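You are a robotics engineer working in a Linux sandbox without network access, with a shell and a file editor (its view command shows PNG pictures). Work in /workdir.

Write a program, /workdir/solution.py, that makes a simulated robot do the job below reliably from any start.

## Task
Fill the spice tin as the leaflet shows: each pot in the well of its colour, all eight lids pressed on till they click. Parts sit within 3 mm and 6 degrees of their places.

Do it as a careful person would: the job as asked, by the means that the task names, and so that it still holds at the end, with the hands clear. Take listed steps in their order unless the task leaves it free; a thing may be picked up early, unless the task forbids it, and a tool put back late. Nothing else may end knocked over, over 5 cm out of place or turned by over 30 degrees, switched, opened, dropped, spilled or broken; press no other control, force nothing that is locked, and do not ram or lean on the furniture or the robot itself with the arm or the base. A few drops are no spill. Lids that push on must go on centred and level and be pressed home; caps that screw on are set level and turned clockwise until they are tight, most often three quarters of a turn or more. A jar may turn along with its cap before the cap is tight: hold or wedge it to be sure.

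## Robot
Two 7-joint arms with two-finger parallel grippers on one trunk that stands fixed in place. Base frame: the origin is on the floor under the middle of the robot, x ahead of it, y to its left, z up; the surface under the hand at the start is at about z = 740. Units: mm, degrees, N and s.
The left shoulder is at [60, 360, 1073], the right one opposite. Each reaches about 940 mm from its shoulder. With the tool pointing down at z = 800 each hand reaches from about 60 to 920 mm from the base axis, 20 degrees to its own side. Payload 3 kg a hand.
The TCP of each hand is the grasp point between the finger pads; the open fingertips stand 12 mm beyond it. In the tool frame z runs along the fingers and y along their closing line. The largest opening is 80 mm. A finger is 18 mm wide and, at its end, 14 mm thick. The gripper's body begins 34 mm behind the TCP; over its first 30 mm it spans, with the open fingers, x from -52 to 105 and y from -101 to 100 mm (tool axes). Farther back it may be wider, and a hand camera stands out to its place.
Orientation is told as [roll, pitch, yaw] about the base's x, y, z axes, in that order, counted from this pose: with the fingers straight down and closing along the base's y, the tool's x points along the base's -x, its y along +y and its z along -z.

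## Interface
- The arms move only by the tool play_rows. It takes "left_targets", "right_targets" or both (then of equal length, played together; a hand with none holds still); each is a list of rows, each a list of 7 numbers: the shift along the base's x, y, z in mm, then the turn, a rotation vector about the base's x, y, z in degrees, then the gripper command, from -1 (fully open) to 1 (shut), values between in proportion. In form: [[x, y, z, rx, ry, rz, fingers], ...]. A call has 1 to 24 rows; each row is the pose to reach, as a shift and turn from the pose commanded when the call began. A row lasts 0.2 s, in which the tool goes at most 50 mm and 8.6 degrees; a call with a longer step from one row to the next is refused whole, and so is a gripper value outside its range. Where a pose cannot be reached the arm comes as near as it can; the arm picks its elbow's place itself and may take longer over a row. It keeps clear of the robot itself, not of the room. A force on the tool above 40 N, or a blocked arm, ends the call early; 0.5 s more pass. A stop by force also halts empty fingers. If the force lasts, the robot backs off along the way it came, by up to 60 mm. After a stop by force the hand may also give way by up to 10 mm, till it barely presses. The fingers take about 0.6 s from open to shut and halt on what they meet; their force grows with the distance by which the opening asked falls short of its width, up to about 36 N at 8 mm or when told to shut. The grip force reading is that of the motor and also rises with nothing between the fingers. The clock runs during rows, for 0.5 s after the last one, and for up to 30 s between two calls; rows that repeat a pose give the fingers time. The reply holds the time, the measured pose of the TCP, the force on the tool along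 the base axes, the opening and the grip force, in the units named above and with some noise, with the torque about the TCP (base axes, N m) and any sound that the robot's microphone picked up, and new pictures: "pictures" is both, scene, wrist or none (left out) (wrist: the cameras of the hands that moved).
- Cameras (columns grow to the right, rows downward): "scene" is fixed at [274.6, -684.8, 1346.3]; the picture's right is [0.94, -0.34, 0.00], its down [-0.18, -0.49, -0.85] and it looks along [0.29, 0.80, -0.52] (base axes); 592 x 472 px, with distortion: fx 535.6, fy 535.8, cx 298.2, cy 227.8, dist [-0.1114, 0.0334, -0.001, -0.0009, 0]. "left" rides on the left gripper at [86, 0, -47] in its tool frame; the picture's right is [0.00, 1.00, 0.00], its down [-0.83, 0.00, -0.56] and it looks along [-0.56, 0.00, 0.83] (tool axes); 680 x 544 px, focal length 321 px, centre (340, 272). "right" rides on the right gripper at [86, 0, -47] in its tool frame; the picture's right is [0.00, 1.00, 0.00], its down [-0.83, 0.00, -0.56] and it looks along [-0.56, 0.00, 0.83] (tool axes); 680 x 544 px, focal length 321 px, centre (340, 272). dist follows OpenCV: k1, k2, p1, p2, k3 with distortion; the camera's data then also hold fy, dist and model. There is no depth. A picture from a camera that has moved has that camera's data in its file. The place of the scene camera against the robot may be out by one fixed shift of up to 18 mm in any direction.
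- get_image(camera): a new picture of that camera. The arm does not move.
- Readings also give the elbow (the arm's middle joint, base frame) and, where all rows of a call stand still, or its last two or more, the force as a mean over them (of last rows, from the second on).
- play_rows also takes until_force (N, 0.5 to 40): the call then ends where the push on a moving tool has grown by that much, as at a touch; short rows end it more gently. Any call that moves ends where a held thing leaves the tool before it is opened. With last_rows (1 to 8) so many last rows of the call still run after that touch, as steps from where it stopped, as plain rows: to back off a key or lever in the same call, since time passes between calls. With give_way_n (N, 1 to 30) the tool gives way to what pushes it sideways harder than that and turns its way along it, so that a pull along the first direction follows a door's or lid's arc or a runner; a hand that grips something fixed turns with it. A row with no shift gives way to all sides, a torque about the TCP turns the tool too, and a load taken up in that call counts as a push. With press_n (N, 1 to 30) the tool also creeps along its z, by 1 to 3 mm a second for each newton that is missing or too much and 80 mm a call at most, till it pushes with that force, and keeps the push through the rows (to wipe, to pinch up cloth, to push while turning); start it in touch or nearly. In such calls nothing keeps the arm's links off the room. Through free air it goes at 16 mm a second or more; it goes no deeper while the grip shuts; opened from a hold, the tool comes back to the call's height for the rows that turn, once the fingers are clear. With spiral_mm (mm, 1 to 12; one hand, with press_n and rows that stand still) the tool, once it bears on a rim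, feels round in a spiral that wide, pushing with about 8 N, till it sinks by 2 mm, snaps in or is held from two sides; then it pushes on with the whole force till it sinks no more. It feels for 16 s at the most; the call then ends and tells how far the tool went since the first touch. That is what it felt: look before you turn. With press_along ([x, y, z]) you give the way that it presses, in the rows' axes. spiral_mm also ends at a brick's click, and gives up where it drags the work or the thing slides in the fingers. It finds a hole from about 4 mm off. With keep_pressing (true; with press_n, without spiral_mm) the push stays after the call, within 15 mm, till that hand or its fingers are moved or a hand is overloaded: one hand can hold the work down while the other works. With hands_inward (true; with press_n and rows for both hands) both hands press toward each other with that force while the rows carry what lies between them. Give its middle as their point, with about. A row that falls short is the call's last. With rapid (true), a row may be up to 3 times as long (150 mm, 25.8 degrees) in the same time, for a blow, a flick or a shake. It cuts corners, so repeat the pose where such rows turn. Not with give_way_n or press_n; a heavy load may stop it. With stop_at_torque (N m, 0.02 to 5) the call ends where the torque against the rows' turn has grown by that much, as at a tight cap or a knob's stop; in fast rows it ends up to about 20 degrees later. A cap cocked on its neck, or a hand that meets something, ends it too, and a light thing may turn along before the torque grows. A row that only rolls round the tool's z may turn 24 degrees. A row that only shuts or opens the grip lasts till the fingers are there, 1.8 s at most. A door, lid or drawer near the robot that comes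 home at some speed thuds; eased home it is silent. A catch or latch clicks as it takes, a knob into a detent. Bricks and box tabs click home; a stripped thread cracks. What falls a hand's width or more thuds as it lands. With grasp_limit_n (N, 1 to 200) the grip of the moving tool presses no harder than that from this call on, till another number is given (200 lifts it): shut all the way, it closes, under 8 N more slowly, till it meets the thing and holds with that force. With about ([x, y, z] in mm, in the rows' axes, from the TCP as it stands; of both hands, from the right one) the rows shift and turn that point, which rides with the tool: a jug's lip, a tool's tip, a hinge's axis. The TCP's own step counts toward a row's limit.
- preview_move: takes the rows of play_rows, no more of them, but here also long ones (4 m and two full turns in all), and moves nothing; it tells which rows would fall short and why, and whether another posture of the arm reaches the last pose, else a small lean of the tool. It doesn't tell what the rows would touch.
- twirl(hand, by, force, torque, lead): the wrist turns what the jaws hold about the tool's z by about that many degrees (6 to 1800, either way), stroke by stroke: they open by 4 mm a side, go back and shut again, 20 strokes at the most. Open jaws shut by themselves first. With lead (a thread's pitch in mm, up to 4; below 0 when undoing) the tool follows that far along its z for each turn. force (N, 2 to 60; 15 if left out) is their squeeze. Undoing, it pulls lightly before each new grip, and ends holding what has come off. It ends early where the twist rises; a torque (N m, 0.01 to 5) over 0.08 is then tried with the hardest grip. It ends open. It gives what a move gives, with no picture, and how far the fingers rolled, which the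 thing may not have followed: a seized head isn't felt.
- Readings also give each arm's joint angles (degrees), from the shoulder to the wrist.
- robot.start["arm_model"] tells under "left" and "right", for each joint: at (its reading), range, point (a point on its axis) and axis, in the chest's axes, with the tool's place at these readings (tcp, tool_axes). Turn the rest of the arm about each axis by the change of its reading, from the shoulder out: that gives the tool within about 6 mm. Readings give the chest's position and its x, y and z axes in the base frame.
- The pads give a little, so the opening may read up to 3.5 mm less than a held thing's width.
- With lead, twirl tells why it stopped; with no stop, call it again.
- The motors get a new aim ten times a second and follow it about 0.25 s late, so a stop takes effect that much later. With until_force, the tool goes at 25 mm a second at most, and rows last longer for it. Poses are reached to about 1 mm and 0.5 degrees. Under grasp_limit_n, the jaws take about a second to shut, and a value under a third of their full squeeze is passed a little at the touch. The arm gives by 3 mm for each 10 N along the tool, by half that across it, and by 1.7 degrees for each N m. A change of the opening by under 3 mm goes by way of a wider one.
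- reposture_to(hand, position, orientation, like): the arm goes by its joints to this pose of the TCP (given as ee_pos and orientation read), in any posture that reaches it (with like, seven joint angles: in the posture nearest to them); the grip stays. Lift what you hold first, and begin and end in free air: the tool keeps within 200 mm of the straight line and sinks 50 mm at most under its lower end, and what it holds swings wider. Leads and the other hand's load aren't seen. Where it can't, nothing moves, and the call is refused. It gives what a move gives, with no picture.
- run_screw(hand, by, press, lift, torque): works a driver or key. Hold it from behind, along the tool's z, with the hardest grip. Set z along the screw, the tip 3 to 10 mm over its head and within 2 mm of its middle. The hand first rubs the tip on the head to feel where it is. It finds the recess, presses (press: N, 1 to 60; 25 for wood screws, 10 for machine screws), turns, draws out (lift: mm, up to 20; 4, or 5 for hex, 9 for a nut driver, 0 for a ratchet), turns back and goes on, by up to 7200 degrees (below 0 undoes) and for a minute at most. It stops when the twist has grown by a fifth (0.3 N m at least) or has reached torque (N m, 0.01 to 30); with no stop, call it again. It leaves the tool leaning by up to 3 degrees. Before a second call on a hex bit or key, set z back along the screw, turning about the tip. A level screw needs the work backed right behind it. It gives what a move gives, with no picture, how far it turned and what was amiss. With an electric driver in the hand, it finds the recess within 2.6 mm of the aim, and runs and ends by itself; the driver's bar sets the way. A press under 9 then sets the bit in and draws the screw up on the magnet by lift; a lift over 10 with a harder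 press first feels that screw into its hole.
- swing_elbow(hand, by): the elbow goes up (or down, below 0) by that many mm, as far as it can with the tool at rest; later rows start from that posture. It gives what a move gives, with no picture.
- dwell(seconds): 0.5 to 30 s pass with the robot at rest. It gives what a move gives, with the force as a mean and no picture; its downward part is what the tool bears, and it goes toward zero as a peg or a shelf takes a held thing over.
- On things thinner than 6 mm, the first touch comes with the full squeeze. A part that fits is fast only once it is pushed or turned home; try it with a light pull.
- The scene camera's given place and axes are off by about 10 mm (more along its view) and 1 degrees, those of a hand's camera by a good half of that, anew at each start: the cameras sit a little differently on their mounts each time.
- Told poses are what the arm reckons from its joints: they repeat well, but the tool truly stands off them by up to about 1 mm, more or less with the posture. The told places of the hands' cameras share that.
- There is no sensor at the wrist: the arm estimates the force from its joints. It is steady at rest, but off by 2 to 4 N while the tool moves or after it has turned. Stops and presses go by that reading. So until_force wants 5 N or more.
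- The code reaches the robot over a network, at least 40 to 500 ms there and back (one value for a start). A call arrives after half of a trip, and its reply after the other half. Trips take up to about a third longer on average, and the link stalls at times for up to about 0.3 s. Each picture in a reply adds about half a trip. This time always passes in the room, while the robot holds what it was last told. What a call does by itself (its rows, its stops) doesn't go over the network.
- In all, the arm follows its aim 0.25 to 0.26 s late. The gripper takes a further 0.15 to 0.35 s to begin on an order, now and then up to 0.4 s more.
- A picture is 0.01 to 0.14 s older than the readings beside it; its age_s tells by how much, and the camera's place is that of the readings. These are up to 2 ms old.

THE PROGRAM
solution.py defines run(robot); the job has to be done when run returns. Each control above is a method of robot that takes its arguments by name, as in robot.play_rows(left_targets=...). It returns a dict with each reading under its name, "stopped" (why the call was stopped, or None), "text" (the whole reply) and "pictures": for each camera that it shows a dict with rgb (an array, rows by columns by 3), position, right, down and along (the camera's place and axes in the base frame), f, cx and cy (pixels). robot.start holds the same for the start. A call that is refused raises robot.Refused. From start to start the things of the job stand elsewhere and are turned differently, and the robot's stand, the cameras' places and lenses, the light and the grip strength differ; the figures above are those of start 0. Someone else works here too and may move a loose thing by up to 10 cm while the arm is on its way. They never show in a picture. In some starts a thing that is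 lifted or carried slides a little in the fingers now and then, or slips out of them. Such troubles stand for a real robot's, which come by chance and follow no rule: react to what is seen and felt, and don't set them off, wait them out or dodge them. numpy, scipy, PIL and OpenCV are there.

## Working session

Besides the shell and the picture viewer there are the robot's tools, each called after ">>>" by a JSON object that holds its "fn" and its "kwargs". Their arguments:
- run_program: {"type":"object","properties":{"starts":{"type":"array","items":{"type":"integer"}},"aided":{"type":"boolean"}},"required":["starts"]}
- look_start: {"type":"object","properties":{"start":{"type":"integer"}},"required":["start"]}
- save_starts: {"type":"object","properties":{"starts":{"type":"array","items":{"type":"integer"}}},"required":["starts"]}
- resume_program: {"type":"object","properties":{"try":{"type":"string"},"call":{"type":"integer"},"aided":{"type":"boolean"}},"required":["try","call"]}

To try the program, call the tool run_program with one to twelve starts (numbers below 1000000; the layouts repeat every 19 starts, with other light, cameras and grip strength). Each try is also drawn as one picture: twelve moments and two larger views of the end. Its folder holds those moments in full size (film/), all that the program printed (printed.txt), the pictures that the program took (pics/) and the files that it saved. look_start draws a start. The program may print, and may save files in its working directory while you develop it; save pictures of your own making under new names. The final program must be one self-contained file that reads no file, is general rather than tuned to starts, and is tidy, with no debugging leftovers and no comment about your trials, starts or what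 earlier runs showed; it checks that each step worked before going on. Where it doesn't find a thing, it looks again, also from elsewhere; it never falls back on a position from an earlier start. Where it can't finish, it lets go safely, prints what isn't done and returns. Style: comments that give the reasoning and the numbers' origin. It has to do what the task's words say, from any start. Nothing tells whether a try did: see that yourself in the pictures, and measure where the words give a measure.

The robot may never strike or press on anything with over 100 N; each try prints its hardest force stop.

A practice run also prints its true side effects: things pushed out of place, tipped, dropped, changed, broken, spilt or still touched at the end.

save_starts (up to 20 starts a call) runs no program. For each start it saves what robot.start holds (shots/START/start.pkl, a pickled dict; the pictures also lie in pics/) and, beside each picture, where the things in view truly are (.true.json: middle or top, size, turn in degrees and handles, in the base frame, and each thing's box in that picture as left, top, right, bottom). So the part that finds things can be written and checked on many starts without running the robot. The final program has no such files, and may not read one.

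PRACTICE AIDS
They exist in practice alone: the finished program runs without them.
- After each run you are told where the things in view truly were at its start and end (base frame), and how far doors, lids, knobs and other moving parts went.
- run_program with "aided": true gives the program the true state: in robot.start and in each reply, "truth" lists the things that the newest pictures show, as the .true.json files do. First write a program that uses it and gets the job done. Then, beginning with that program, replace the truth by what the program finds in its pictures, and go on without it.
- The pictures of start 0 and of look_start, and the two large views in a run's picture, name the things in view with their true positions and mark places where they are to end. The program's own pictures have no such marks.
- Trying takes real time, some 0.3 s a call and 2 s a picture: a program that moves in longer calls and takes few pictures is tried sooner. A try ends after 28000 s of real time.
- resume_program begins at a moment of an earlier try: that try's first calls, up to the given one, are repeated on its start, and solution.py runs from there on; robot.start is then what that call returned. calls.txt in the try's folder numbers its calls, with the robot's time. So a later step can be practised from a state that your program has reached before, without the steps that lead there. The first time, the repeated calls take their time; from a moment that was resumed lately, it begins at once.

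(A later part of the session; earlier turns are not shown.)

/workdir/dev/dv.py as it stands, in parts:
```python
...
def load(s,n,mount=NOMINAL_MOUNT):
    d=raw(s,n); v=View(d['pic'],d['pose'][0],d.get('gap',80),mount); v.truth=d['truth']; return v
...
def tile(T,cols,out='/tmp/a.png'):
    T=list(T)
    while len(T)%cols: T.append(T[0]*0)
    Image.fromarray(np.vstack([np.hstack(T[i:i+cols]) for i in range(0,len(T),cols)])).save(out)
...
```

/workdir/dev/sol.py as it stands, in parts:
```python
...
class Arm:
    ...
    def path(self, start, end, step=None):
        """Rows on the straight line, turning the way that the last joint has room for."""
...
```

```bash
cd /workdir && cat src/f_job.py | sed -n 1,340p
```

```text
# ------------------------------------------------------------------------------- the job

# A lid's skirt, and the force with which it is pressed: a margin over the 5 and 13 N at which it snaps on.
PRESSES = {POT_LID: (6, 14), BIG_LID: (10, 23)}


class Slot:
    """A place for a thing of this name, in the tin or on the part in another slot."""

    def __init__(self, name, shape, at, on=None, label=None):
        self.name, self.shape, self.at, self.on, self.label = name, shape, np.array(at), on, label or name
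        self.filled = False

    @property
    def seat(self):
        """The part's pose in the tin's frame."""
        return self.on.seat.shifted(self.at) if self.on else Pose(self.at)


class Job:
    def __init__(self, robot):
        readings = dict(robot.start)
        self.arms = {side: Arm(robot, side, readings) for side in SIDES}
        self.arm = self.arms["left"]    # the one at work
        self.tin = self.room = self.picked_from = None
        self.scans = itertools.count()
        self.slid = np.zeros(3)         # how far the tin has been slid out of the way
        self.loose = []                 # the parts found so far that are neither held nor in their slots
        self.pots = [Slot(name, POT, at + WELL_FLOOR * Z, label=name + " pot") for name, at in WELLS.items()]
        self.lids = [Slot("pot lid", POT_LID, LID_SEAT * Z, pot, pot.label + "'s lid") for pot in self.pots]
        self.plate = Slot("inner plate", PLATE, LEDGE * Z)
        self.measures = [Slot("purple measure", PURPLE, (*PURPLE_RING, PLATE_TOP), self.plate),
                         Slot("steel measure", STEEL, (*STEEL_RING, PLATE_TOP), self.plate)]
        self.big_lid = Slot("big lid", BIG_LID, BIG_LID_SEAT * Z)
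        self.slots = [*self.pots, *self.lids, self.plate, *self.measures, self.big_lid]

    # What is where

    def part_in(self, slot):
        return Thing(slot.name, slot.shape, self.tin.pose @ slot.seat)

    def seated(self):
        return [self.part_in(slot) for slot in self.slots if slot.filled]

    def others(self, thing=None):
        return [other for other in (self.tin, *self.seated(), *self.loose) if other is not thing]

    def in_tin(self, thing):
        return apart(thing.middle, self.tin.pose.p) < TIN.radius

    def use(self, side):
        """That arm, with the other one out of its way."""
        for arm in self.arms.values():
            if arm.side != side or arm.flipped:
                arm.park()
        self.arm = self.arms[side]
        return self.arm

    # Looking

    def get_bearings(self):
        """Calibrate both cameras and find tin and board, from high above the table's near edge."""
        views = []
        for spread in (0, 60):
            for side, sign in SIDES.items():
                arm, own = self.use(side), []
                arm.set_opening(80)
                for x, y, z, pitch in ((500, 300, 1120, 10), (560, 240, 1080, 22), (560, 100, 1100, 5)):
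                    arm.travel(Pose((x + spread, sign * (y - spread), z), turn(pitch * Y)))
                    own.append(arm.look())
                self.calibrate(arm, own)
                views += own
            for tin in search([TIN], views):
                self.tin = Thing("tin", TIN, turned_by_colour(tin, nearest_views(views, tin.middle)).pose)
                self.room = Room(views, tin)
                return views
        raise Setback("the tin is not to be seen")

    def calibrate(self, arm, views):
        mount, value = find_mount(views)
        if value < LIKELY:
            raise Setback(f"the {arm.side} camera does not show its fingers")
        arm.mount = mount
        for view in views:
            view.set_mount(mount)

    def scan(self, points, times, views=()):
        """Take pictures until each point is in so many of them, counting the given ones."""
        def sees(view):
            sight = view.camera.p - points
            return view.shows(points, [self.tin]) & (np.linalg.norm(sight, axis=1) < np.minimum(430, 1.5 * sight[:, 2]))

        lacking = np.full(len(points), times) - sum(sees(view) for view in views)
        offset = 25 * towards(137 * next(self.scans))           # no two scans look from the same places
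        poses = [Pose(offset + (x, y, 990), turn(yaw * Z) @ turn(pitch * Y))
                 for x in range(480, 841, 60) for y in self.room.middle[1] + np.arange(-420, 421, 70)
                 for yaw, pitch in ((0, 20), (0, 0), (0, -15), (-75, 0), (75, 0))]
        R, p = np.array([pose.R for pose in poses]), np.array([pose.p for pose in poses])
        options = []
        for side, cost in costs(R, p, np.full(len(p), 80), [self.tin], self.room).items():
            arm = self.arms[side]
            arm.set_opening(80)
            trial = arm.look()
            for i in np.flatnonzero(cost < 2):
                trial.camera = poses[i] @ arm.mount
                options.append((side, poses[i], sees(trial)))
        chosen = []
        while options:
            gains = [lacking.clip(0) @ seen / (1 + abs(pose.yaw) / 300) for _, pose, seen in options]
            side, pose, seen = options[np.argmax(gains)]
            if lacking.clip(0) @ seen < 0.015 * len(points):
                break
            chosen.append((side, pose))
            lacking -= seen
            options = [option for option in options if apart(option[1].p, pose.p) > 1]
        fresh = []
        for side, pose in sorted(chosen, key=lambda entry: (entry[0], entry[1].p[1])):
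            self.use(side).travel(pose)
            fresh.append(self.arms[side].look())
        return [*views, *fresh]

    def table_points(self, beside=170):
        """Points over the board and this far to its front and sides; the table ends some 180 from it."""
        (x, y), (half_x, half_y) = self.room.middle, self.room.SIZE / 2
        return grid(np.arange(x + half_x, x - half_x - beside - 10, -30),
                    np.arange(y - half_y - beside, y + half_y + beside + 10, 30), [BOARD + 15])

    def missing(self):
        """The empty slots for which no part is known."""
        spare, slots = [thing.name for thing in self.loose], []
        for slot in self.slots:
            if not slot.filled:
                if slot.name in spare:
                    spare.remove(slot.name)
                else:
                    slots.append(slot)
        return slots

    def standing(self, views, **options):
        """The missing parts that the views show about upright: large ones first, as they bear small circles."""
        for large in (True, False):
            shapes = [slot.shape for slot in self.missing() if slot.shape.large == large]
            yield from search(shapes, views, self.others(), self.room.leaflet, **options)

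    def blinkered(self, views):
        return [view.without(self.others(), self.room.edge_pieces()) for view in views]

    def suspects(self, views, area):
        """What may be a missing part: standing on the table, on other things, or lying any way."""
        yield from self.standing(views)
        yield from self.standing(views, levels=BOARD + np.array([18, 42, 66, 90]))
        shapes = list(dict.fromkeys(slot.shape for slot in self.missing()))
        if not shapes:
            return
        views, guesses = self.blinkered(views), []
        spots = (area[:, None] * (1, 1, 0) + grid((-10, 0, 10), (-10, 0, 10), [TABLE])).reshape(-1, 3)
        plain = [view.without([], [thing.points for thing in self.loose if thing.shape.radius < 30]) for view in views]
        odd = unexplained(plain, spots[apart(spots.T, self.tin.pose.p) > TIN.radius + 10], 8)
        floors = {self.tin.pose.p[2] + WELL_FLOOR, *(thing.points[:, 2].max().round() - 10 for thing in self.seated())}
        inside = [np.r_[self.tin.pose.apply(0.8 * at)[:2], z] for at in WELLS.values() for z in sorted(floors)[-2:]]
        for shape in shapes:
            for spot in (spots.mean(0), *odd[:2]) if shape.large else (*odd, *inside):
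                if apart(area.T, spot).min() < 40:
                    others = nearby(self.others(), spot, shape)
                    near = nearest_views(views, spot + 20 * Z, () if shape.large else others)
                    guess = (propped if shape.large else tumbled)(shape, spot, near, others)
                    if shape.large or guess.points[:, 0].max() < self.room.leaflet:
                        guesses.append((support(guess, near, others), guess))
        guesses.sort(key=lambda entry: -entry[0])
        yield from (guess for value, guess in guesses[:4] if value > FAINT)

    def views_round(self, thing):
        """Close, slanting views of the thing from both of its ends and both sides, as far as the arms reach."""
        views, swerves = [], np.arange(-40, 41, 10)
        for angle in sorted(wrap(heading(thing.pose.R[:, 2]) + np.arange(0, 360, 90))):
            R, p = attitudes(angle + swerves), thing.middle - 40 * towards(angle + swerves)
            p[:, 2] = max(thing.middle[2] + 75, TRAVEL_LEVEL + FINGERTIP)
            cost, side, i = min((cost + abs(swerves[i]) / 8 + 3 * (side != self.arm.side), side, i)
                                for side, table in costs(R, p, np.full(len(p), 80), self.others(), self.room).items()
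                                for i, cost in enumerate(table))
            if cost < np.inf:
                self.use(side).travel(Pose(p[i], R[i]))
                views.append(self.arm.look())
        return views

    def add(self, thing):
        thing.name = next(slot.name for slot in self.missing() if slot.shape is thing.shape)
        self.loose.append(thing)

    def name_new_pots(self, old, views):
        names = {thing.name for thing in (*old, *self.seated())}
        name_pots([thing for thing in self.loose if thing.shape is POT and thing not in old],
                  [name for name in WELLS if name not in names], views, self.others())

    def confirm(self, suspect, views):
        """The part that is really there, or None. A small one gets a closer look, which adds to the views."""
        if suspect.shape.large:
            near = self.blinkered(nearest_views(views, suspect.middle))
            return suspect if support(suspect, near, self.others(), 300) > FAINT else None
        views += self.views_round(suspect)
        thing = identify(suspect, self.blinkered(views), self.others())
        return thing if thing and thing.middle[0] < self.room.leaflet else None

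    def search_area(self, area):
        """Scan the area, forget what is no longer there, and check whatever may be a missing part."""
        views = self.scan(area, 3)
        self.loose = [thing for thing in self.loose if not is_gone(thing, views, self.others(thing))]
        old = list(self.loose)
        for suspect in self.suspects(list(views), area):
            if any(slot.shape is suspect.shape for slot in self.missing()):
                thing = self.confirm(suspect, views)
                if thing:
                    self.add(thing)
        self.name_new_pots(old, views)

    def find_missing(self, near=None):
        """Search round where something was last; failing that, the whole table."""
        points = self.table_points()
        for area in ([] if near is None else [points[apart(points.T, near) < 170]]) + [points]:
            if self.missing() and len(area):
                self.search_area(area)

    def filled_tin(self):
        """The tin with all that sits in it, as one thing."""
        def gathered(kind):
            parts = [getattr(slot.shape, kind) + tube(0, *slot.seat.p[[2, 2]], 0, slot.seat.p)
                     for slot in self.slots if slot.filled]
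            return np.vstack([getattr(TIN, kind), *parts])
        return Thing("tin", Shape(gathered("tubes"), gathered("blocks")), self.tin.pose)

    def track_tin(self, views, others=()):
        """Bring the tin's pose up to date; say whether it was seen about where it was."""
        views = nearest_views(views, self.tin.middle, count=3)
        seen = fit(self.filled_tin(), views, others, (5, 5, 0.5, 0, 0, 5), widths=(7, 5, 3, 2, 1.5, 1.5))
        if support(seen, views, others) < 0.3:
            return False
        self.tin.pose = seen.pose
        return True

    def views_of_tin(self, side=None):
        """Two close views of the tin, by the arm at work unless the other one is much nearer."""
        side = side or min(SIDES, key=lambda s: apart(self.tin.pose.p, SHOULDERS[s]) - 100 * (s == self.arm.side))
        arm, views = self.use(side), []
        out = heading(self.tin.pose.p - SHOULDERS[side])
        back = max(30, apart(self.tin.pose.p, SHOULDERS[side]) - 770)
        arm.set_opening(80)
        for yaw in (-35, 35):
            arm.travel(upright(self.tin.pose.p - back * towards(out) + 190 * Z, out + yaw))
            views.append(arm.look())
        return views

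    def locate_tin(self, views):
        """Track the tin in these views; if it has been moved, seek its wall and then its turn."""
        covered = any(thing.shape.large and self.in_tin(thing) for thing in self.loose)
        if self.track_tin(views, self.loose) or covered:
            return
        points = self.table_points()
        views = self.scan(points[apart(points.T, self.tin.pose.p) < 200], 2, views)
        for wall in search([TIN_WALL], views, self.loose):
            views = nearest_views(views, wall.middle)
            tin = spun(self.filled_tin().at(upright(wall.pose.p)), views)
            if not self.plate.filled:
                tin = turned_by_colour(tin, views, [slot.name for slot in self.pots if slot.filled])
            self.tin.pose = tin.pose
        if not self.track_tin(views, self.loose):
            raise Setback("the tin is not to be seen")

    def recheck(self, thing, views):
        """Refine a loose thing's pose in close views, unless it is hidden from them."""
        others, steps = self.others(thing), np.arange(-6, 6.1, 0.75)
        if sum(len(outline(thing, view, others)[0]) for view in views) < 55:
            return
        seen = best_shift(thing, grid(steps, steps, [0]), views, others)
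        if not thing.shape.round:
            seen = best_turn(seen, attitudes(np.arange(-24, 24, 0.4)) @ seen.pose.R, views, others)
        seen = fit(seen, views, others, FLAT if thing.pose.tilt < 0.1 else (3, 3, 0.2, 0.5, 0.5, 3))
        if support(seen, views, others) < FAINT:
            raise Setback("it is not where it was")
        thing.pose = seen.pose

    def check_load(self):
        """Find the load's pose in the hand from a new picture; return both."""
        arm, view = self.arm, self.arm.look()
        held = in_the_hand(arm.load, view, [self.tin])
        arm.load.pose = view.hand.inverse() @ held.pose
        return view, held

    def part_at(self, slot, views):
        """The part that the views show in or on the slot, or None."""
        self.track_tin(views, [self.part_in(slot)])
        return in_or_askew(self.part_in(slot), views, [self.tin, *self.seated()])

    def accept(self, thing, slot):
        """Mark the slot as filled if the thing sits in it within the task's 3 mm and 6 degrees."""
        due = self.part_in(slot)
        offset = due.pose.inverse() @ thing.pose
        askew = max(offset.tilt, 0 if slot.shape.round else abs(offset.yaw))
        if np.linalg.norm(thing.middle - due.middle) < 3 and askew < 6:
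            slot.at = slot.at + offset.p * (1, 1, 0)
            slot.filled = True
        return slot.filled

    # Planning

    def plan(self, thing, slot):
        """The arm, the grasp and, if the slot cannot be served from where the thing is, a stopover."""
        others = self.others(thing)
        here = grasp_costs(thing, others, self.room)
        there = grasp_costs(thing.at(self.tin.pose @ slot.seat), others, self.room, thing.shape is POT)
        cost, side, grasp = best_carry(thing.shape, here, there)
        best = cost, side, grasp, None
        if cost > 10 and all(min(table.min() for table in end.values()) < np.inf for end in (here, there)):
            for pose in self.stopovers(thing)[:10]:
                between = grasp_costs(thing.at(pose), others, self.room)
                first, side, grasp = best_carry(thing.shape, here, between)
                cost = max(first, best_carry(thing.shape, between, there)[0]) + 4
                if cost < best[0]:
                    best = cost, side, grasp, pose
        return best

    def stopovers(self, thing, side=None):
        """A few free, level places for the thing, the handiest first: for both arms, or close to the one."""
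        sides, handy = ([side], 480) if side else (SIDES, 680)
        footprint = thing.shape.points[::5] * (1, 1, 0)
        others = [other for other in (self.tin, *self.loose) if other is not thing]
        yaws = (thing.pose.yaw,) if thing.shape.round else range(0, 360, 45)
        options = []
        for x, y, yaw in itertools.product(range(420, 760, 20), range(-300, 451, 25), yaws):
            pose = upright((x, y, BOARD), yaw)
            outside = self.room.off_board(pose.apply(footprint))
            if outside.max() > -6:                              # not wholly on the board
                if outside.min() < 20 or outside.max() > 190:   # across its edge, or the table's
                    continue
                pose = pose.at_height(TABLE)
            free = min(distance_to(other, pose.apply(footprint)).min() for other in others)
            if free > 15 and min(apart(pose.p, PARKED[s] * (1, -1, 1)) for s in sides) > HANDS_APART + 10:
                reach = max(apart(pose.p, SHOULDERS[s]) for s in sides)
                unhandy = max(reach - handy, 460 - reach, 0)
```

```bash
cd /workdir && cat src/f_job.py | sed -n 341,670p
```

```text
                options.append((unhandy - 2 * min(free, 100) + 0.1 * apart(pose.p, thing.pose.p), pose))
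        places = []
        for _, pose in sorted(options, key=lambda option: option[0]):
            if all(apart(pose.p, old.p) > 100 or abs(wrap(pose.yaw - old.yaw)) > 1 for old in places):
                places.append(pose)
        return places[:30]

    # Handling

    def pick(self, thing, grasps, grasp, slack=4.5):
        """Look closely, grip and check the grip. If that fails, the thing counts as missing."""
        arm, hold, width = self.arm, grasps.pose(grasp), grasps.width[grasp]
        hand = thing.pose @ hold
        gaps = width + np.linspace(WIDE, NARROW, 6)
        free = clearance(np.tile(hand.R, (6, 1, 1)), np.tile(hand.p, (6, 1)), gaps, self.others(), self.room)
        arm.set_opening(gaps[np.argmax(np.minimum(free, 2.5).round(1))])
        way_out = unit(Z - hand.R[2, 1] * hand.R[:, 1])         # as upright as the pads allow
        arm.travel(hand.shifted(90 * way_out))
        self.loose.remove(thing)
        far = arm.look()
        self.recheck(thing, [far])
        if arm.feel_to((thing.pose @ hold).shifted(32 * way_out)) > 3:
            raise Setback("something is in the hand's way")
        near = arm.look()
        self.recheck(thing, [near])
        self.recheck(thing, [near, far])
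        if arm.feel_to(thing.pose @ hold, step=3) > 3:
            raise Setback("something is in the hand's way")
        arm.shut()
        if not max(width - slack, 2) < arm.gap < width + 2:     # the pads give by up to 3.5
            raise Setback("the fingers missed it")
        arm.load, self.picked_from = thing.at(arm.pose.inverse() @ thing.pose), thing.pose
        if grasps is not GRASPS[thing.shape]:
            arm.load = lined_up(arm.load, arm.gap)
        if self.in_tin(thing) and not thing.shape.large:
            self.clear_the_ledge()

    def clear_the_ledge(self):
        """Draw the load away from the tin's wall, or it would lift the tin by the ledge (93.3 inside)."""
        outward = (self.arm.pose.apply(self.arm.load.points) - self.tin.pose.p) * (1, 1, 0)
        farthest = max(outward, key=np.linalg.norm)
        if np.linalg.norm(farthest) > 92:
            self.arm.feel_to(self.arm.pose.shifted(4 * Z - 6 * unit(farthest)), step=2)

    def best_spin(self, goal, attitude=None):
        """The least cost of bringing the load to the goal, and the load's turn about the goal's axis for it."""
        arm = self.arm
        spins = [upright((0, 0, 0), spin) @ (attitude or Pose())
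                 for spin in (ALL_ROUND if arm.load.shape.round or attitude else (0,))]
        poses = [goal @ spin @ arm.load.pose.inverse() for spin in spins]
        R, p = np.array([pose.R for pose in poses]), np.array([pose.p for pose in poses])
        cost = costs(R, p, np.full(len(p), arm.gap + NARROW), self.others(), self.room)[arm.side]
        return cost.min(), spins[cost.argmin()]

    def lower_to(self, pose):
        """Bring the load down to this pose, or till it touches."""
        hand = pose @ self.arm.load.pose.inverse()
        self.arm.travel(hand)
        if self.arm.feel_to(hand.shifted(10 * Z)) < 3:
            self.arm.feel_to(hand.shifted(-1 * Z), force=6, step=1.5)

    def set_down(self, places):
        """Stand the load on the first of the places that suits the way it is held."""
        arm = self.arm
        for place in places:
            cost, spin = self.best_spin(place)
            if cost < np.inf:
                arm.travel(place @ spin @ arm.load.pose.inverse())
                self.check_load()
                self.lower_to(place @ spin)
                self.loose.append(arm.let_go().at(place))
                return
        self.topple()

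    def topple(self):
        """Let the load go as nearly upright and as low as the hand allows, so that it tips onto its foot."""
        arm, hold, options = self.arm, self.arm.load.pose.inverse(), []
        (release,), (level,) = release_costs(arm.load.shape, hold.R[None], hold.p[None])
        places = self.stopovers(arm.load.at(arm.pose @ arm.load.pose), arm.side)
        for i, place in itertools.product(np.argsort(release)[:8], places):
            pose = Pose(level[i] * Z, RELEASES[i]) @ arm.load.pose
            cost, spin = self.best_spin(place, upright(pose.p * (1, 1, 0), pose.yaw).inverse() @ pose)
            options.append((release[i] + cost + places.index(place) / 5, place @ spin))
        cost, pose = min(options, key=lambda option: option[0], default=(np.inf, None))
        if cost == np.inf:
            raise Setback("there is no place to put it down")
        self.lower_to(pose)
        thing, arm.load = arm.load.at(pose), None
        arm.set_opening(arm.gap + WIDE)
        if abs(hold.R[2, 1]) > 0.9 and not thing.shape.round:
            # A measure on its side can only be held by its faces: a fingertip tips it over instead.
            arm.move(arm.pose.at_height(thing.points[:, 2].max() + FINGERTIP - 6))
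            arm.feel_to(arm.pose.shifted(-(WIDE / 2 + BODIES[thing.shape][0]) * unit(thing.pose.R[:, 2] * (1, 1, 0))))
        arm.feel_to(arm.pose.shifted(50 * arm.pose.R[:, 2]))    # what leans on the hand slides off it
        arm.travel(upright(arm.pose.p, arm.pose.yaw))
        self.find_missing(pose.p)

    def stand_up(self, thing):
        """Take a fallen or cramped thing to a free place and turn it as far toward upright as one grasp allows."""
        choices = [(fallen_grasps(thing), 4.5)] if thing.fallen else []
        for grasps, slack in (*choices, (rough_grasps(thing, self.tin), 30)):
            tables = grasp_costs(thing, self.others(thing), self.room, grasps=grasps)
            cost, side, grasp = min((np.min(table + grasps.cost), side, np.argmin(table + grasps.cost))
                                    for side, table in tables.items())
            if cost < np.inf:
                self.use(side)
                self.pick(thing, grasps, grasp, slack)
                return self.topple()
        self.loose.remove(thing)
        raise Setback("the hand cannot get at it")

    def take_aim(self):
        """Update load and tin from one picture of both; say whether the load has kept its place."""
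        before = self.arm.load.pose
        view, held = self.check_load()
        if not held.shape.large and not self.track_tin([view], [held]):
            raise Setback("the tin is not where it was")
        slide = before.inverse() @ self.arm.load.pose
        return np.linalg.norm(slide.p) < 3 and slide.tilt < 4

    def lower_into(self, slot):
        """Aim twice, lower, and press a lid; say whether the part went home."""
        arm = self.arm
        seat = slot.seat.shifted(pot_drop(arm.load.pose.tilt) * Z) if slot.shape is POT else slot.seat
        cost, spin = self.best_spin(self.tin.pose @ seat)
        if cost == np.inf:
            raise Setback("it cannot be put in as it is held")

        def aim(above):
            return (self.tin.pose @ seat @ spin @ arm.load.pose.inverse()).shifted(above * Z)

        arm.travel(aim(60))
        if not self.take_aim() or arm.feel_to(aim(24)) > 3 or not self.take_aim():
            return False
        arm.move(aim(20))
        if slot.shape not in PRESSES:
            home = arm.feel_to(aim(0), force=7, step=1.5) < 3
            if not home and slot is self.plate:
                # Caught on the rim, it leans toward the tin's true middle: go that way by less than its play.
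                lean = self.check_load()[1].pose.R[:, 2] * (1, 1, 0)
                self.tin.pose = self.tin.pose.shifted(0.7 * unit(lean))
            return home
        skirt, force = PRESSES[slot.shape]
        if arm.feel_to(aim(skirt), force=7, step=2) < 3:
            arm.feel_to(aim(-0.8 * force), force, step=1.5)     # the arm gives by some 0.6 mm a newton
        return arm.clicked

    def put_in(self, slot):
        arm = self.arm
        if not any(self.lower_into(slot) for _ in range(3)):
            raise Setback("it did not go home")
        arm.let_go()
        arm.set_opening(80)
        # Plate and measures have more play, and one view tells their height poorly.
        seen = self.part_at(slot, [arm.look()] if slot.shape.round else self.views_of_tin())
        if not seen or not self.accept(seen, slot):
            raise Setback("it is not seen to sit right")

    def room_for(self, thing, slot, cost):
        """The shift of the tin that best lowers the cost of bringing the thing to its slot, or None."""
        start, best = self.tin.pose, (cost, None)
        for distance, angle in itertools.product(range(45, 171, 25), (180, 155, 205, 135, 225, 120, 240)):
            place = start.shifted(distance * towards(angle))
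            way = np.linspace(start.p, place.p, 6)[1:]
            free = all(distance_to(other, way, TIN.radius).min() > 4 for other in self.loose)
            if free and self.room.off_board(place.p) < -TIN.radius and distance / 10 + 5 < best[0]:
                self.tin.pose = place
                cost = self.plan(thing, slot)[0] + distance / 10
                if cost < best[0]:
                    best = cost, place.p - start.p
        self.tin.pose = start
        return best[1]

    def slide_tin(self, by):
        """By the knob of the inner plate, which sits inside the wall and keyed to it."""
        plate, riding = self.part_in(self.plate), [self.tin, *self.seated()]
        here = grasp_costs(plate, self.others(), self.room)
        there = grasp_costs(plate.at(plate.pose.shifted(by)),
                            self.loose + [other.at(other.pose.shifted(by)) for other in riding], self.room)
        cost, side, grasp = best_carry(PLATE, here, there)
        if cost == np.inf:
            raise Setback("the tin cannot be slid")
        arm, hold = self.use(side), self.plate.seat @ GRASPS[PLATE].pose(grasp)
        arm.set_opening(32)
        arm.travel((self.tin.pose @ hold).shifted(70 * Z))
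        if not self.track_tin([arm.look()]):
            raise Setback("the tin is not where it was")
        if arm.feel_to(self.tin.pose @ hold) > 3:
            raise Setback("something is in the hand's way")
        arm.shut()
        start = arm.pose
        arm.feel_to(start.shifted(by), force=20)
        went = (arm.pose.p - start.p) * (1, 1, 0)
        self.tin.pose, self.slid = self.tin.pose.shifted(went), self.slid + went
        arm.set_opening(32)
        arm.move(arm.pose.shifted(70 * Z))
        self.locate_tin(self.views_of_tin())

    def choose(self, slot):
        """The part for the slot, if one is known.

        One that lies in the tin goes first, as it is in the way. Otherwise the lids farthest
        from the left arm go to the wells nearest the right.
        """
        things = sorted((thing for thing in self.loose if thing.name == slot.name),
                        key=lambda thing: -apart(thing.pose.p, SHOULDERS["left"]))
        things = [thing for thing in things if self.in_tin(thing)] or things
        slots = sorted((other for other in self.slots if other.name == slot.name and not other.filled),
                       key=lambda other: apart(self.tin.pose.apply(other.seat.p), SHOULDERS["right"]))
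        return things[min(slots.index(slot), len(things) - 1)] if things else None

    def advance(self, slot):
        """One step that brings a part nearer to the slot."""
        if slot is self.big_lid and np.linalg.norm(self.slid) > 15:
            return self.slide_tin(-self.slid)
        thing = self.choose(slot)
        if not thing:
            raise Setback("it is not to be seen")
        cost, side, grasp, stopover = self.plan(thing, slot)
        if cost == np.inf and (thing.fallen or thing.shape.round) and not thing.shape.large:
            return self.stand_up(thing)
        if cost > 18 and slot in self.measures:
            by = self.room_for(thing, slot, cost)
            if by is not None:
                return self.slide_tin(by)
        if cost == np.inf:
            self.loose.remove(thing)
            raise Setback("the hand cannot get at it")
        if slot.shape.large and not stopover:
            # Once held, it hides the tin. The plate has 1 mm of play, about as much as the arms disagree.
            self.locate_tin(self.views_of_tin(side))
        self.use(side)
        self.pick(thing, GRASPS[thing.shape], grasp)
        if stopover:
            self.set_down([stopover])
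        else:
            self.put_in(slot)

    def free_hand(self):
        """Put down what is still held, and lift the hand clear."""
        arm = self.arm
        if arm.load:
            self.set_down(self.stopovers(arm.load.at(arm.pose @ arm.load.pose)) or [self.picked_from])
        elif arm.opening == 0:
            arm.set_opening(arm.gap + NARROW)
        arm.move(arm.over(arm.pose))

    def recover(self, slot):
        """After a setback, find out anew where the tin and the part are."""
        last_seen = self.arm.pose.p
        self.free_hand()
        slot.filled = slot.shape in PRESSES and any(arm.clicked for arm in self.arms.values())
        views = self.views_of_tin()
        if not slot.shape.large:
            self.locate_tin(views)
        lost = any(other.name == slot.name for other in self.missing())
        if lost and not slot.filled and apart(last_seen, self.part_in(slot).pose.p) < 90:
            seen = self.confirm(self.part_in(slot), views) if slot.shape is POT else self.part_at(slot, views)
            if seen:
                self.loose.append(Thing(slot.name, slot.shape, seen.pose))
        self.find_missing(last_seen)
        thing = self.choose(slot) if not slot.filled else None
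        if thing and slot.shape not in PRESSES and self.accept(thing, slot):    # it fell into place
            self.loose.remove(thing)

    def fill(self, slot):
        for arm in self.arms.values():
            arm.clicked = False
        upset = False
        for _ in range(12):
            try:
                if upset:
                    self.recover(slot)
                upset = False
                if not slot.filled:
                    self.advance(slot)
                if slot.filled:
                    return
            except Setback as setback:
                print(f"{slot.label}: {setback}")
                self.room.snags.append(self.arm.pose)
                upset = True
        raise Setback(f"the {slot.label} could not be put in")

    def survey(self):
        views = self.get_bearings()
        views = self.scan(self.table_points(beside=90), 3, views)
        self.track_tin(views)
        for thing in self.standing(views):
            self.add(thing)
        self.name_new_pots([], views)
        self.find_missing()

    def work(self):
        """The leaflet's order. Among pots and lids the far ones go first, while the view is free."""
        def far_first(slots):
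            return sorted(slots, key=lambda slot: -self.part_in(slot).pose.p[0])

        self.survey()
        for slot in (self.pots[0], *far_first(self.pots[1:]), *far_first(self.lids),
                     self.plate, *self.measures, self.big_lid):
            self.fill(slot)

    def wind_up(self):
        """End with both hands empty and clear, whatever went before."""
        with contextlib.suppress(Setback):
            self.free_hand()
        with contextlib.suppress(Setback):
            if self.arm.load:
                self.arm.feel_to(self.arm.pose.at_height(TABLE), force=6)
                self.arm.let_go()
        for arm in self.arms.values():
            with contextlib.suppress(Setback):
                arm.park()


def run(robot):
    job = Job(robot)
    try:
        job.work()
    except Setback as setback:
        print(f"Stopped: {setback}.")
    finally:
        job.wind_up()
    undone = [slot.label for slot in job.slots if not slot.filled]
    print("Not done: " + ", ".join(undone) if undone else "The tin is filled and shut.")
```

View /workdir/runs/032_start192/film.png

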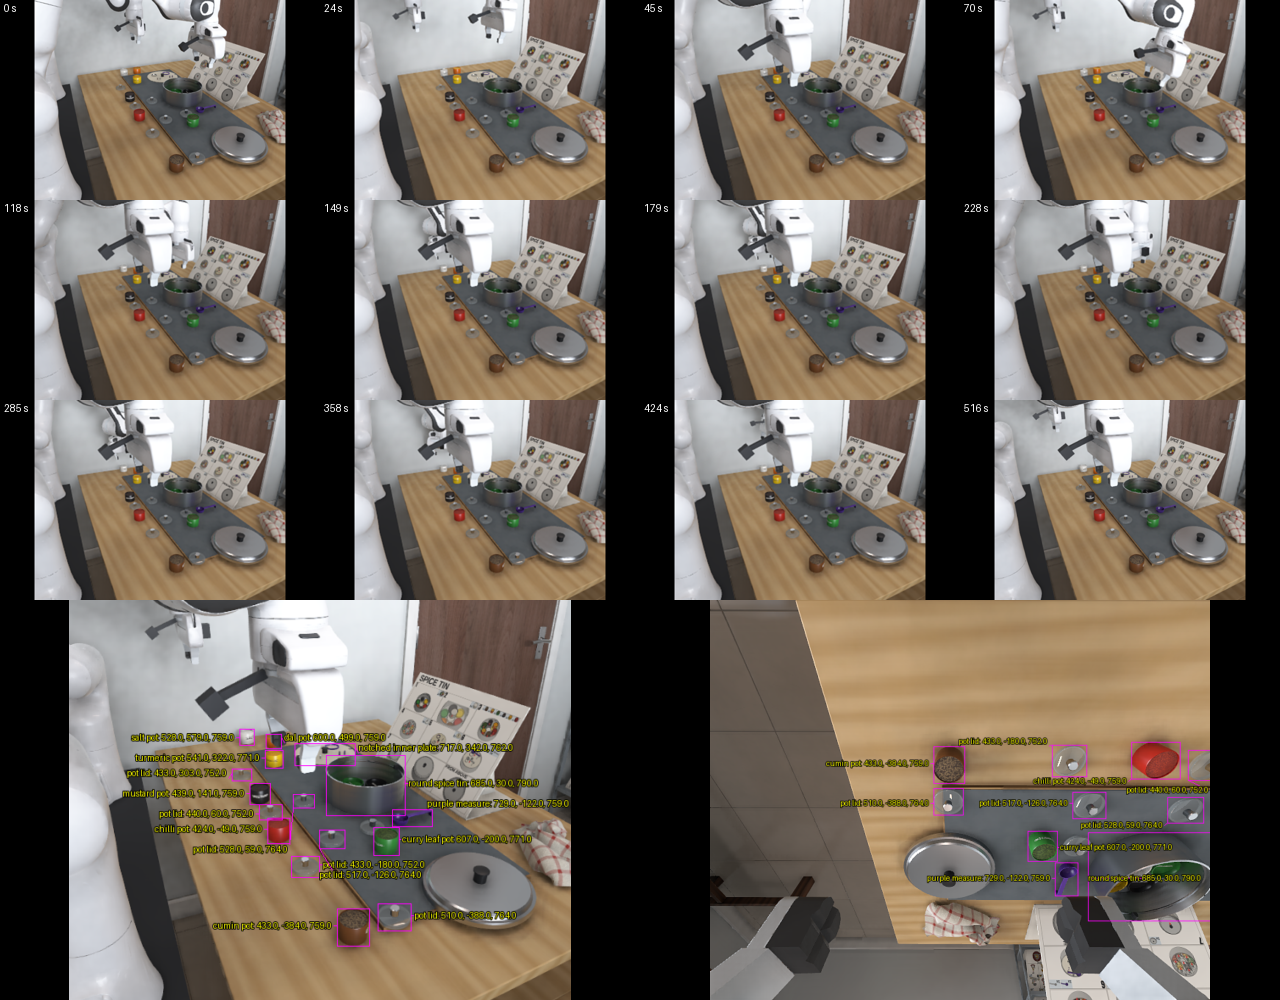

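```bash
cd /workdir && cat dev/dv.py | head -80; cat src/b_vision.py | sed -n 1,110p; ls runs/032_start192/pics/*.png | wc -l; python3 dev/strip.py 2>&1 | head; cat dev/strip.py
```

```text
import sys; sys.path.insert(0,'/workdir/dev')
from sol import *
import pickle
from PIL import Image
np.set_printoptions(suppress=True,linewidth=200,precision=2)
def raw(s,n): return pickle.load(open(f'/workdir/data/{s}/{n}.pkl','rb'))
def load(s,n,mount=NOMINAL_MOUNT):
    d=raw(s,n); v=View(d['pic'],d['pose'][0],d.get('gap',80),mount); v.truth=d['truth']; return v
def draw(v,things,c=None,hw=60,size=450,others=(),flip=True,dots=True,txt=''):
    if c is None: uv=np.array([340,272.]); k=size/680
    else: uv=v.project(np.array(c,float)); k=size/2/(hw*v.focal/v.camera.local(c)[2])
    s=-k if flip else k
    M=np.array([[s,0,size/2-s*uv[0]],[0,s,size/2-s*uv[1]]])
    im=cv2.warpAffine(v.rgb,M,(size,size),flags=cv2.INTER_CUBIC); im=(255*(im/255.)**.75).astype(np.uint8)
    for j,t in enumerate(things if dots else []):
        P=outline(t,v,[o for o in others if o is not t])[0]
        if len(P):
          for q in v.project(t.pose.apply(P))@M[:,:2].T+M[:,2]:
            cv2.circle(im,(int(q[0]*4),int(q[1]*4)),4,[(255,0,0),(0,255,0),(0,255,255),(255,0,255),(255,255,0),(0,0,255)][j%6],-1,cv2.LINE_AA,2)
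    if txt: cv2.putText(im,txt,(4,16),0,.5,(255,255,0))
    return im
def tile(T,cols,out='/tmp/a.png'):
    T=list(T)
    while len(T)%cols: T.append(T[0]*0)
    Image.fromarray(np.vstack([np.hstack(T[i:i+cols]) for i in range(0,len(T),cols)])).save(out)
def mload(s,n):
    return load(s,n,Pose(*pickle.load(open('/workdir/dev/mounts.pkl','rb'))[s,raw(s,n)['hand'][0]]))
SURVEY=[f's{h}{i}' for h in 'lr' for i in range(6)]+['hl','hr']
def truths(s):
    T={}
    for n in SURVEY+['t0','t1','t2']:
        for t in raw(s,n)['truth']: T[t['name'],round(t['centre'][0]/1),round(t['centre'][1]/1)]=t
    U=[]
    for t in T.values():
        if not any(u['name']==t['name'] and apart(u['centre'],t['centre'])<5 for u in U): U.append(t)
    return U
SHAPES={'tin':TIN,'pot lid':POT_LID,'inner plate':PLATE,'big lid':BIG_LID,'purple measure':PURPLE,'steel measure':STEEL}
def mk(t): return Thing(t[0],SHAPES.get(t[0],POT),Pose(t[1],t[2]))
def rv(run,n):
    import glob
    d=pickle.load(open(f'/workdir/runs/{run}/v{n:03d}.pkl','rb')); pic=dict(d['pic']); pic['rgb']=cv2.imdecode(pic['rgb'],1)
    v=View(pic,d['tcp'],d['gap'],Pose(*d['mount'])); v.truth=d['truth']; v.n=n; v.run=run; v.side=d['side']
    v.load=mk(d['load']) if d['load'] else None; v.world=[mk(t) for t in d['world']]; v.done=d['done']
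    v.held=v.load.at(v.hand@v.load.pose) if v.load else None
    return v
def job_at(run,n):
    """A Job with the recorded state of that picture, without a robot."""
    class R: start={}
    d=pickle.load(open(f'/workdir/runs/{run}/v{n:03d}.pkl','rb')); j=Job(R); W=[mk(t) for t in d['world']]
    j.tin=W.pop(0)
    for slot,done in zip(j.slots,d['done']):
        if done: slot.filled=bool(W.pop(0))
    j.loose=W; j.room=Room.__new__(Room); j.room.middle=d['room']; j.room.snags=[]; return j


# -------------------------------------------------------------------------------- vision

CAMERA_AXES = turn(-34.2 * Y) @ np.array([Y, X, -Z]).T      # right, down, along in the hand
NOMINAL_MOUNT = Pose((-86, 0, 47), CAMERA_AXES)


def sample(image, pixels):
    pixels = np.asarray(pixels, np.float32)
    grid = pixels.reshape(-1, pixels.shape[-2], 2)
    values = cv2.remap(image, grid, None, cv2.INTER_LINEAR, borderMode=cv2.BORDER_REPLICATE)
    return values.reshape(pixels.shape[:-1] + image.shape[2:])


def edge_field(image):
    """Cosine and sine of twice the gradient's angle, fading where there is only grain.

    Faint edges (glass) thus count as much as strong ones, and clutter averages to zero.
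    """
    gx, gy = (cv2.Sobel(image, cv2.CV_32F, *order) / 8 for order in ((1, 0), (0, 1)))
    xx, yy, xy = (cv2.transform(a * b, np.ones((1, 3))) for a, b in ((gx, gx), (gy, gy), (gx, gy)))
    return np.dstack([xx - yy, 2 * xy]) / (xx + yy + 8)[..., None]


class View:
    """One hand-camera picture with the place from which it was taken."""

    def __init__(self, picture, tcp, gap, mount):
        self.rgb = picture["rgb"]
        self.image = cv2.GaussianBlur(self.rgb.astype(np.float32), (0, 0), 0.6)
        self.field = edge_field(self.image)
        self.focal = picture["f"]
        self.centre = np.array([picture["cx"], picture["cy"]]) - 0.5
        # The picture's axes are told more finely than the hand's orientation.
        axes = turn(turn_vector(np.transpose([picture[key] for key in ("right", "down", "along")])))
        self.hand, self.gap = Pose(tcp, axes @ CAMERA_AXES.T), gap
        self.set_mount(mount)

    def set_mount(self, mount):
        self.camera = self.hand @ mount
        self.free = np.zeros(self.rgb.shape[:2], np.uint8)
        self.free[1:-1, 1:-1] = 1
        palm = np.array(slab(-20, 20, -101, 101, 34) + slab(-20, 20, -101, 101, 50))
        self.blank(self.hand.apply([*finger_pieces(self.gap, hollow=True), palm]))
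        self.free = cv2.erode(self.free, np.ones((7, 7)))

    def blank(self, pieces):
        """Disregard what lies within the outlines of these sets of points."""
        for piece in pieces:
            cv2.fillConvexPoly(self.free, cv2.convexHull(np.int32(self.project(piece))), 0)

    def project(self, points):
        q = self.camera.local(points)
        return q[..., :2] / np.maximum(q[..., 2:], 1) * self.focal + self.centre

    def shows(self, points, others=()):
        """Which points are in the picture, clear of the fingers and of the other things."""
        seen = sample(self.free, self.project(points)) > 0
        for other in others:
            if seen.any():
                seen[seen] = ~other.shape.hides(other.pose.local(points[seen]), other.pose.local(self.camera.p))
        return seen

    def without(self, things, pieces=()):
        """A copy that is blind along these things' edges, so that they cannot pass for another's."""
        twin = copy.copy(self)
        twin.free = self.free.copy()
        twin.blank(piece for piece in pieces if self.camera.local(piece)[:, 2].min() > 20)
        for thing in things:
            points, tangents = outline(thing, self, things)
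            strokes = self.project(thing.pose.apply(points[:, None] + tangents[:, None] * [[-2.5], [2.5]]))
            cv2.polylines(twin.free, list(np.int32(strokes.round())), False, 0, 2)
        return twin

    def blurred(self, sigma):
        """A copy whose edges are felt from this many pixels away, with the wood's grain taken out."""
        twin, free = copy.copy(self), np.float32(self.free)[..., None]
        grain = cv2.blur(self.field * free, (51, 51)) / (cv2.blur(free, (51, 51))[..., None] + 0.01)
        twin.field = cv2.GaussianBlur((self.field - grain) * free, (0, 0), sigma)
        return twin

    def normals(self, points, tangents):
        """The direction across each edge in the picture."""
        return unit(self.project(points + 0.1 * tangents) - self.project(points))[..., ::-1] * (1, -1)

    def edginess(self, points, tangents, shifts=0):
        """From 1 where the picture has an edge along the tangent to -1 where it runs across."""
        nx, ny = np.moveaxis(self.normals(points, tangents), -1, 0)
        field = sample(self.field, self.project(points + shifts))
        return field[..., 0] * (nx * nx - ny * ny) + field[..., 1] * 2 * nx * ny

    def nearest_edges(self, pixels, normals, width):
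        """Signed distance along each normal to a strong edge near by, and how sure that is."""
        steps = np.arange(-width - 1, width + 1.1, 0.5)
        profile = sample(self.image, pixels[:, None] + normals[:, None] * steps[:, None])
        slope = np.linalg.norm(profile[:, 2:] - profile[:, :-2], axis=2)
        before, here, after, steps = slope[:, :-2], slope[:, 1:-1], slope[:, 2:], steps[2:-2]
        sure = ((here >= before) & (here > after)) * here ** 2 / (here ** 2 + 36)
        best = np.arange(len(pixels)), np.argmax(sure * here ** 0.3 / (1 + (steps / width) ** 2), 1)
        bend = np.minimum(before - 2 * here + after, -1e-3)[best]
        return steps[best[1]] + 0.25 * (before - after)[best] / bend, sure[best]

    def from_above(self, corner, size, z, step=1.0):
        """The picture laid flat on the level z (rows along x), and where it is valid."""
        K = np.array([[self.focal, 0, self.centre[0]], [0, self.focal, self.centre[1]], Z])
        H = K @ self.camera.R.T @ np.c_[step * Y, step * X, (*corner, z) - self.camera.p]
        flat = [cv2.warpPerspective(image, H, (size[1], size[0]), flags=cv2.WARP_INVERSE_MAP | 1)
                for image in (self.image, self.free)]
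        depth = H[2, 0] * np.arange(size[1]) + H[2, 1] * np.arange(size[0])[:, None] + H[2, 2]
130
Traceback (most recent call last):
  File "/workdir/dev/strip.py", line 3, in <module>
    F=sorted((f for f in glob.glob(f'/workdir/runs/{sys.argv[1]}/pics/*.png')),key=lambda f:int(f.split('/')[-1].split('_')[0]))
                                                    ~~~~~~~~^^^
IndexError: list index out of range
import sys,glob,json; sys.path.insert(0,'/workdir/dev')
from dv import *
F=sorted((f for f in glob.glob(f'/workdir/runs/{sys.argv[1]}/pics/*.png')),key=lambda f:int(f.split('/')[-1].split('_')[0]))
a,b=int(sys.argv[2]),int(sys.argv[3]); T=[]
for f in F[a:b]:
    im=cv2.resize(np.array(Image.open(f).convert('RGB'))[::-1,::-1][20:400,100:580].copy(),(312,247),interpolation=cv2.INTER_AREA)
    cv2.putText(im,f.split('/')[-1][:-4],(2,14),0,.5,(255,255,0)); T.append(im)
tile(T,4,sys.argv[4] if len(sys.argv)>4 else '/tmp/a.png')
```

View /workdir/runs/032_start192/pics/000_left.png

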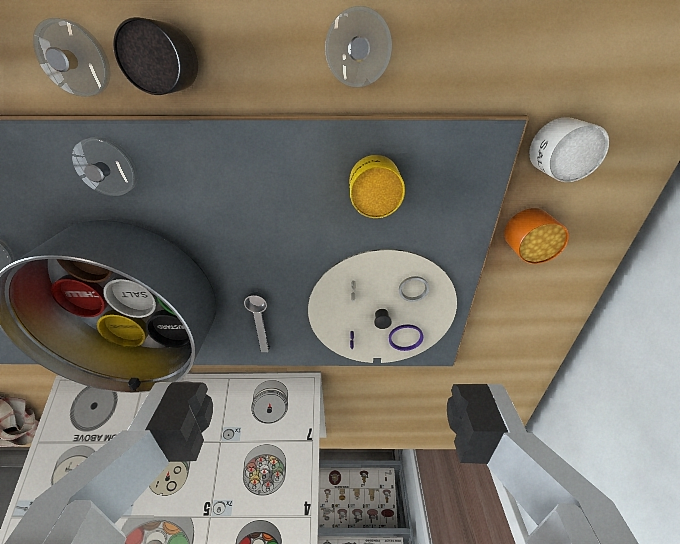

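```bash
cd /workdir && ls shots | tr '\n' ' '; cat > /tmp/w.py <<'E'
import sys,glob,json; sys.path.insert(0,'/workdir/dev')
from dv import *
T=[]
for s in range(19):
    f=glob.glob(f'/workdir/shots/{s}/pics/*scene*.png')
    f=[x for x in f if 'true' not in x]
    im=np.array(Image.open(f[0]).convert('RGB'))[0:300,0:400].copy()
    im=cv2.resize(im,(320,240)); cv2.putText(im,str(s),(2,14),0,.5,(255,0,0)); T.append(im)
tile(T,5)
E
python3 /tmp/w.py; cat runs/032_start192/pics/000_left.json; ls shots/2 shots/2/pics
```

```text
0 1 10 11 12 13 14 15 16 17 18 2 3 4 5 6 7 8 9 {"position": [443.5, 286.3, 1065.4], "right": [0.0018, 1.0, -0.0002], "down": [0.8277, -0.0014, 0.5613], "along": [0.5613, -0.0011, -0.8277], "f": 321.1, "cx": 340.0, "cy": 272.0, "age_s": 0.048}shots/2:
pics
start.pkl

shots/2/pics:
000_left.json
000_left.png
000_left.true.json
000_right.json
000_right.png
000_right.true.json
000_scene.json
000_scene.png
000_scene.true.json
```

View /tmp/a.png

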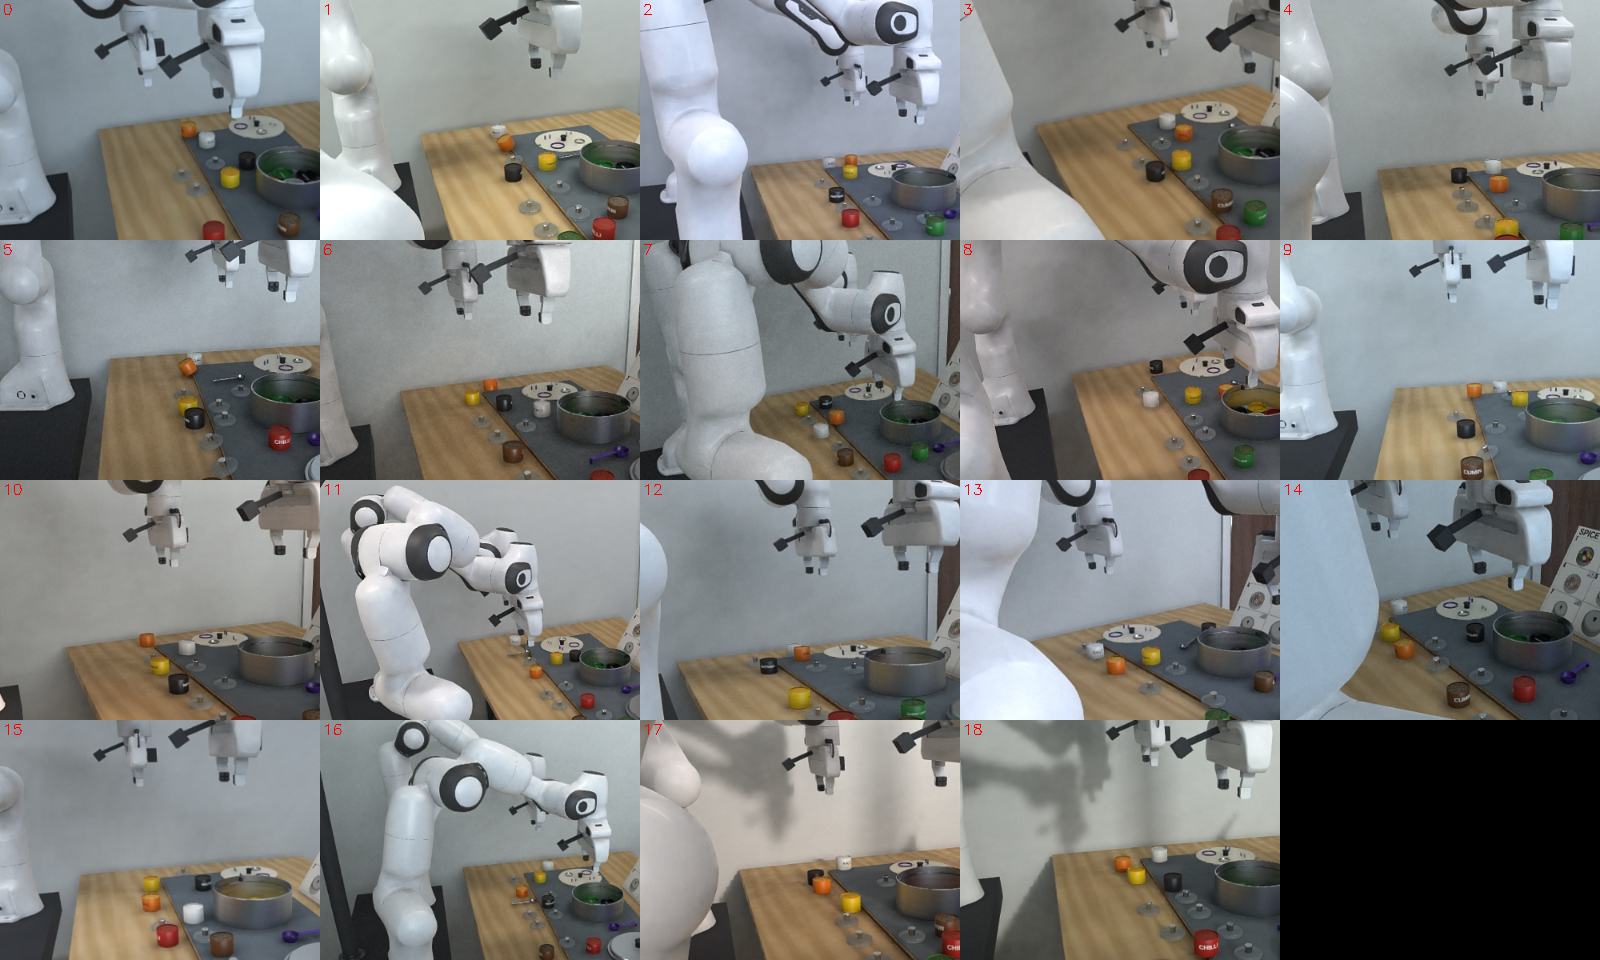

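```bash
cd /workdir && cat > /tmp/w.py <<'E'
import sys,glob,json; sys.path.insert(0,'/workdir/dev')
from dv import *
F=sorted(glob.glob('/workdir/runs/032_start192/pics/*left.png'),key=lambda f:int(f.split('/')[-1].split('_')[0]))
T=[]
for f in F:
    j=json.load(open(f[:-3]+'json'))
    if j['position'][1]>380 and len(T)<12:
        print(f.split('/')[-1],j['position'],j['along'])
        im=cv2.resize(np.array(Image.open(f).convert('RGB')),(425,340),interpolation=cv2.INTER_AREA)
        cv2.putText(im,f.split('/')[-1][:-4],(2,14),0,.5,(255,0,0)); T.append(im)
tile(T,4)
E
python3 /tmp/w.py
```

```text
046_left.png [500.0, 450.2, 1064.1] [0.2477, 0.0036, -0.9688]
073_left.png [447.6, 438.8, 914.8] [0.4062, 0.3869, -0.8278]
075_left.png [447.9, 438.9, 857.1] [0.4066, 0.387, -0.8276]
093_left.png [375.6, 466.9, 1038.7] [0.5579, -0.0007, -0.8299]
095_left.png [457.2, 467.3, 1064.3] [0.2463, 0.0014, -0.9692]
099_left.png [558.6, 549.9, 1038.2] [0.1488, -0.5416, -0.8273]
104_left.png [527.6, 454.2, 901.5] [0.0024, 0.5596, -0.8287]
124_left.png [395.3, 425.6, 1038.3] [0.5591, -0.0032, -0.829]
126_left.png [477.1, 425.5, 1065.3] [0.2421, -0.0067, -0.9702]
128_left.png [536.7, 425.5, 1063.3] [0.245, 0.001, -0.9695]
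132_left.png [527.7, 453.6, 902.4] [0.0054, 0.5603, -0.8283]
149_left.png [490.9, 398.7, 1064.1] [0.2442, 0.0021, -0.9697]
```

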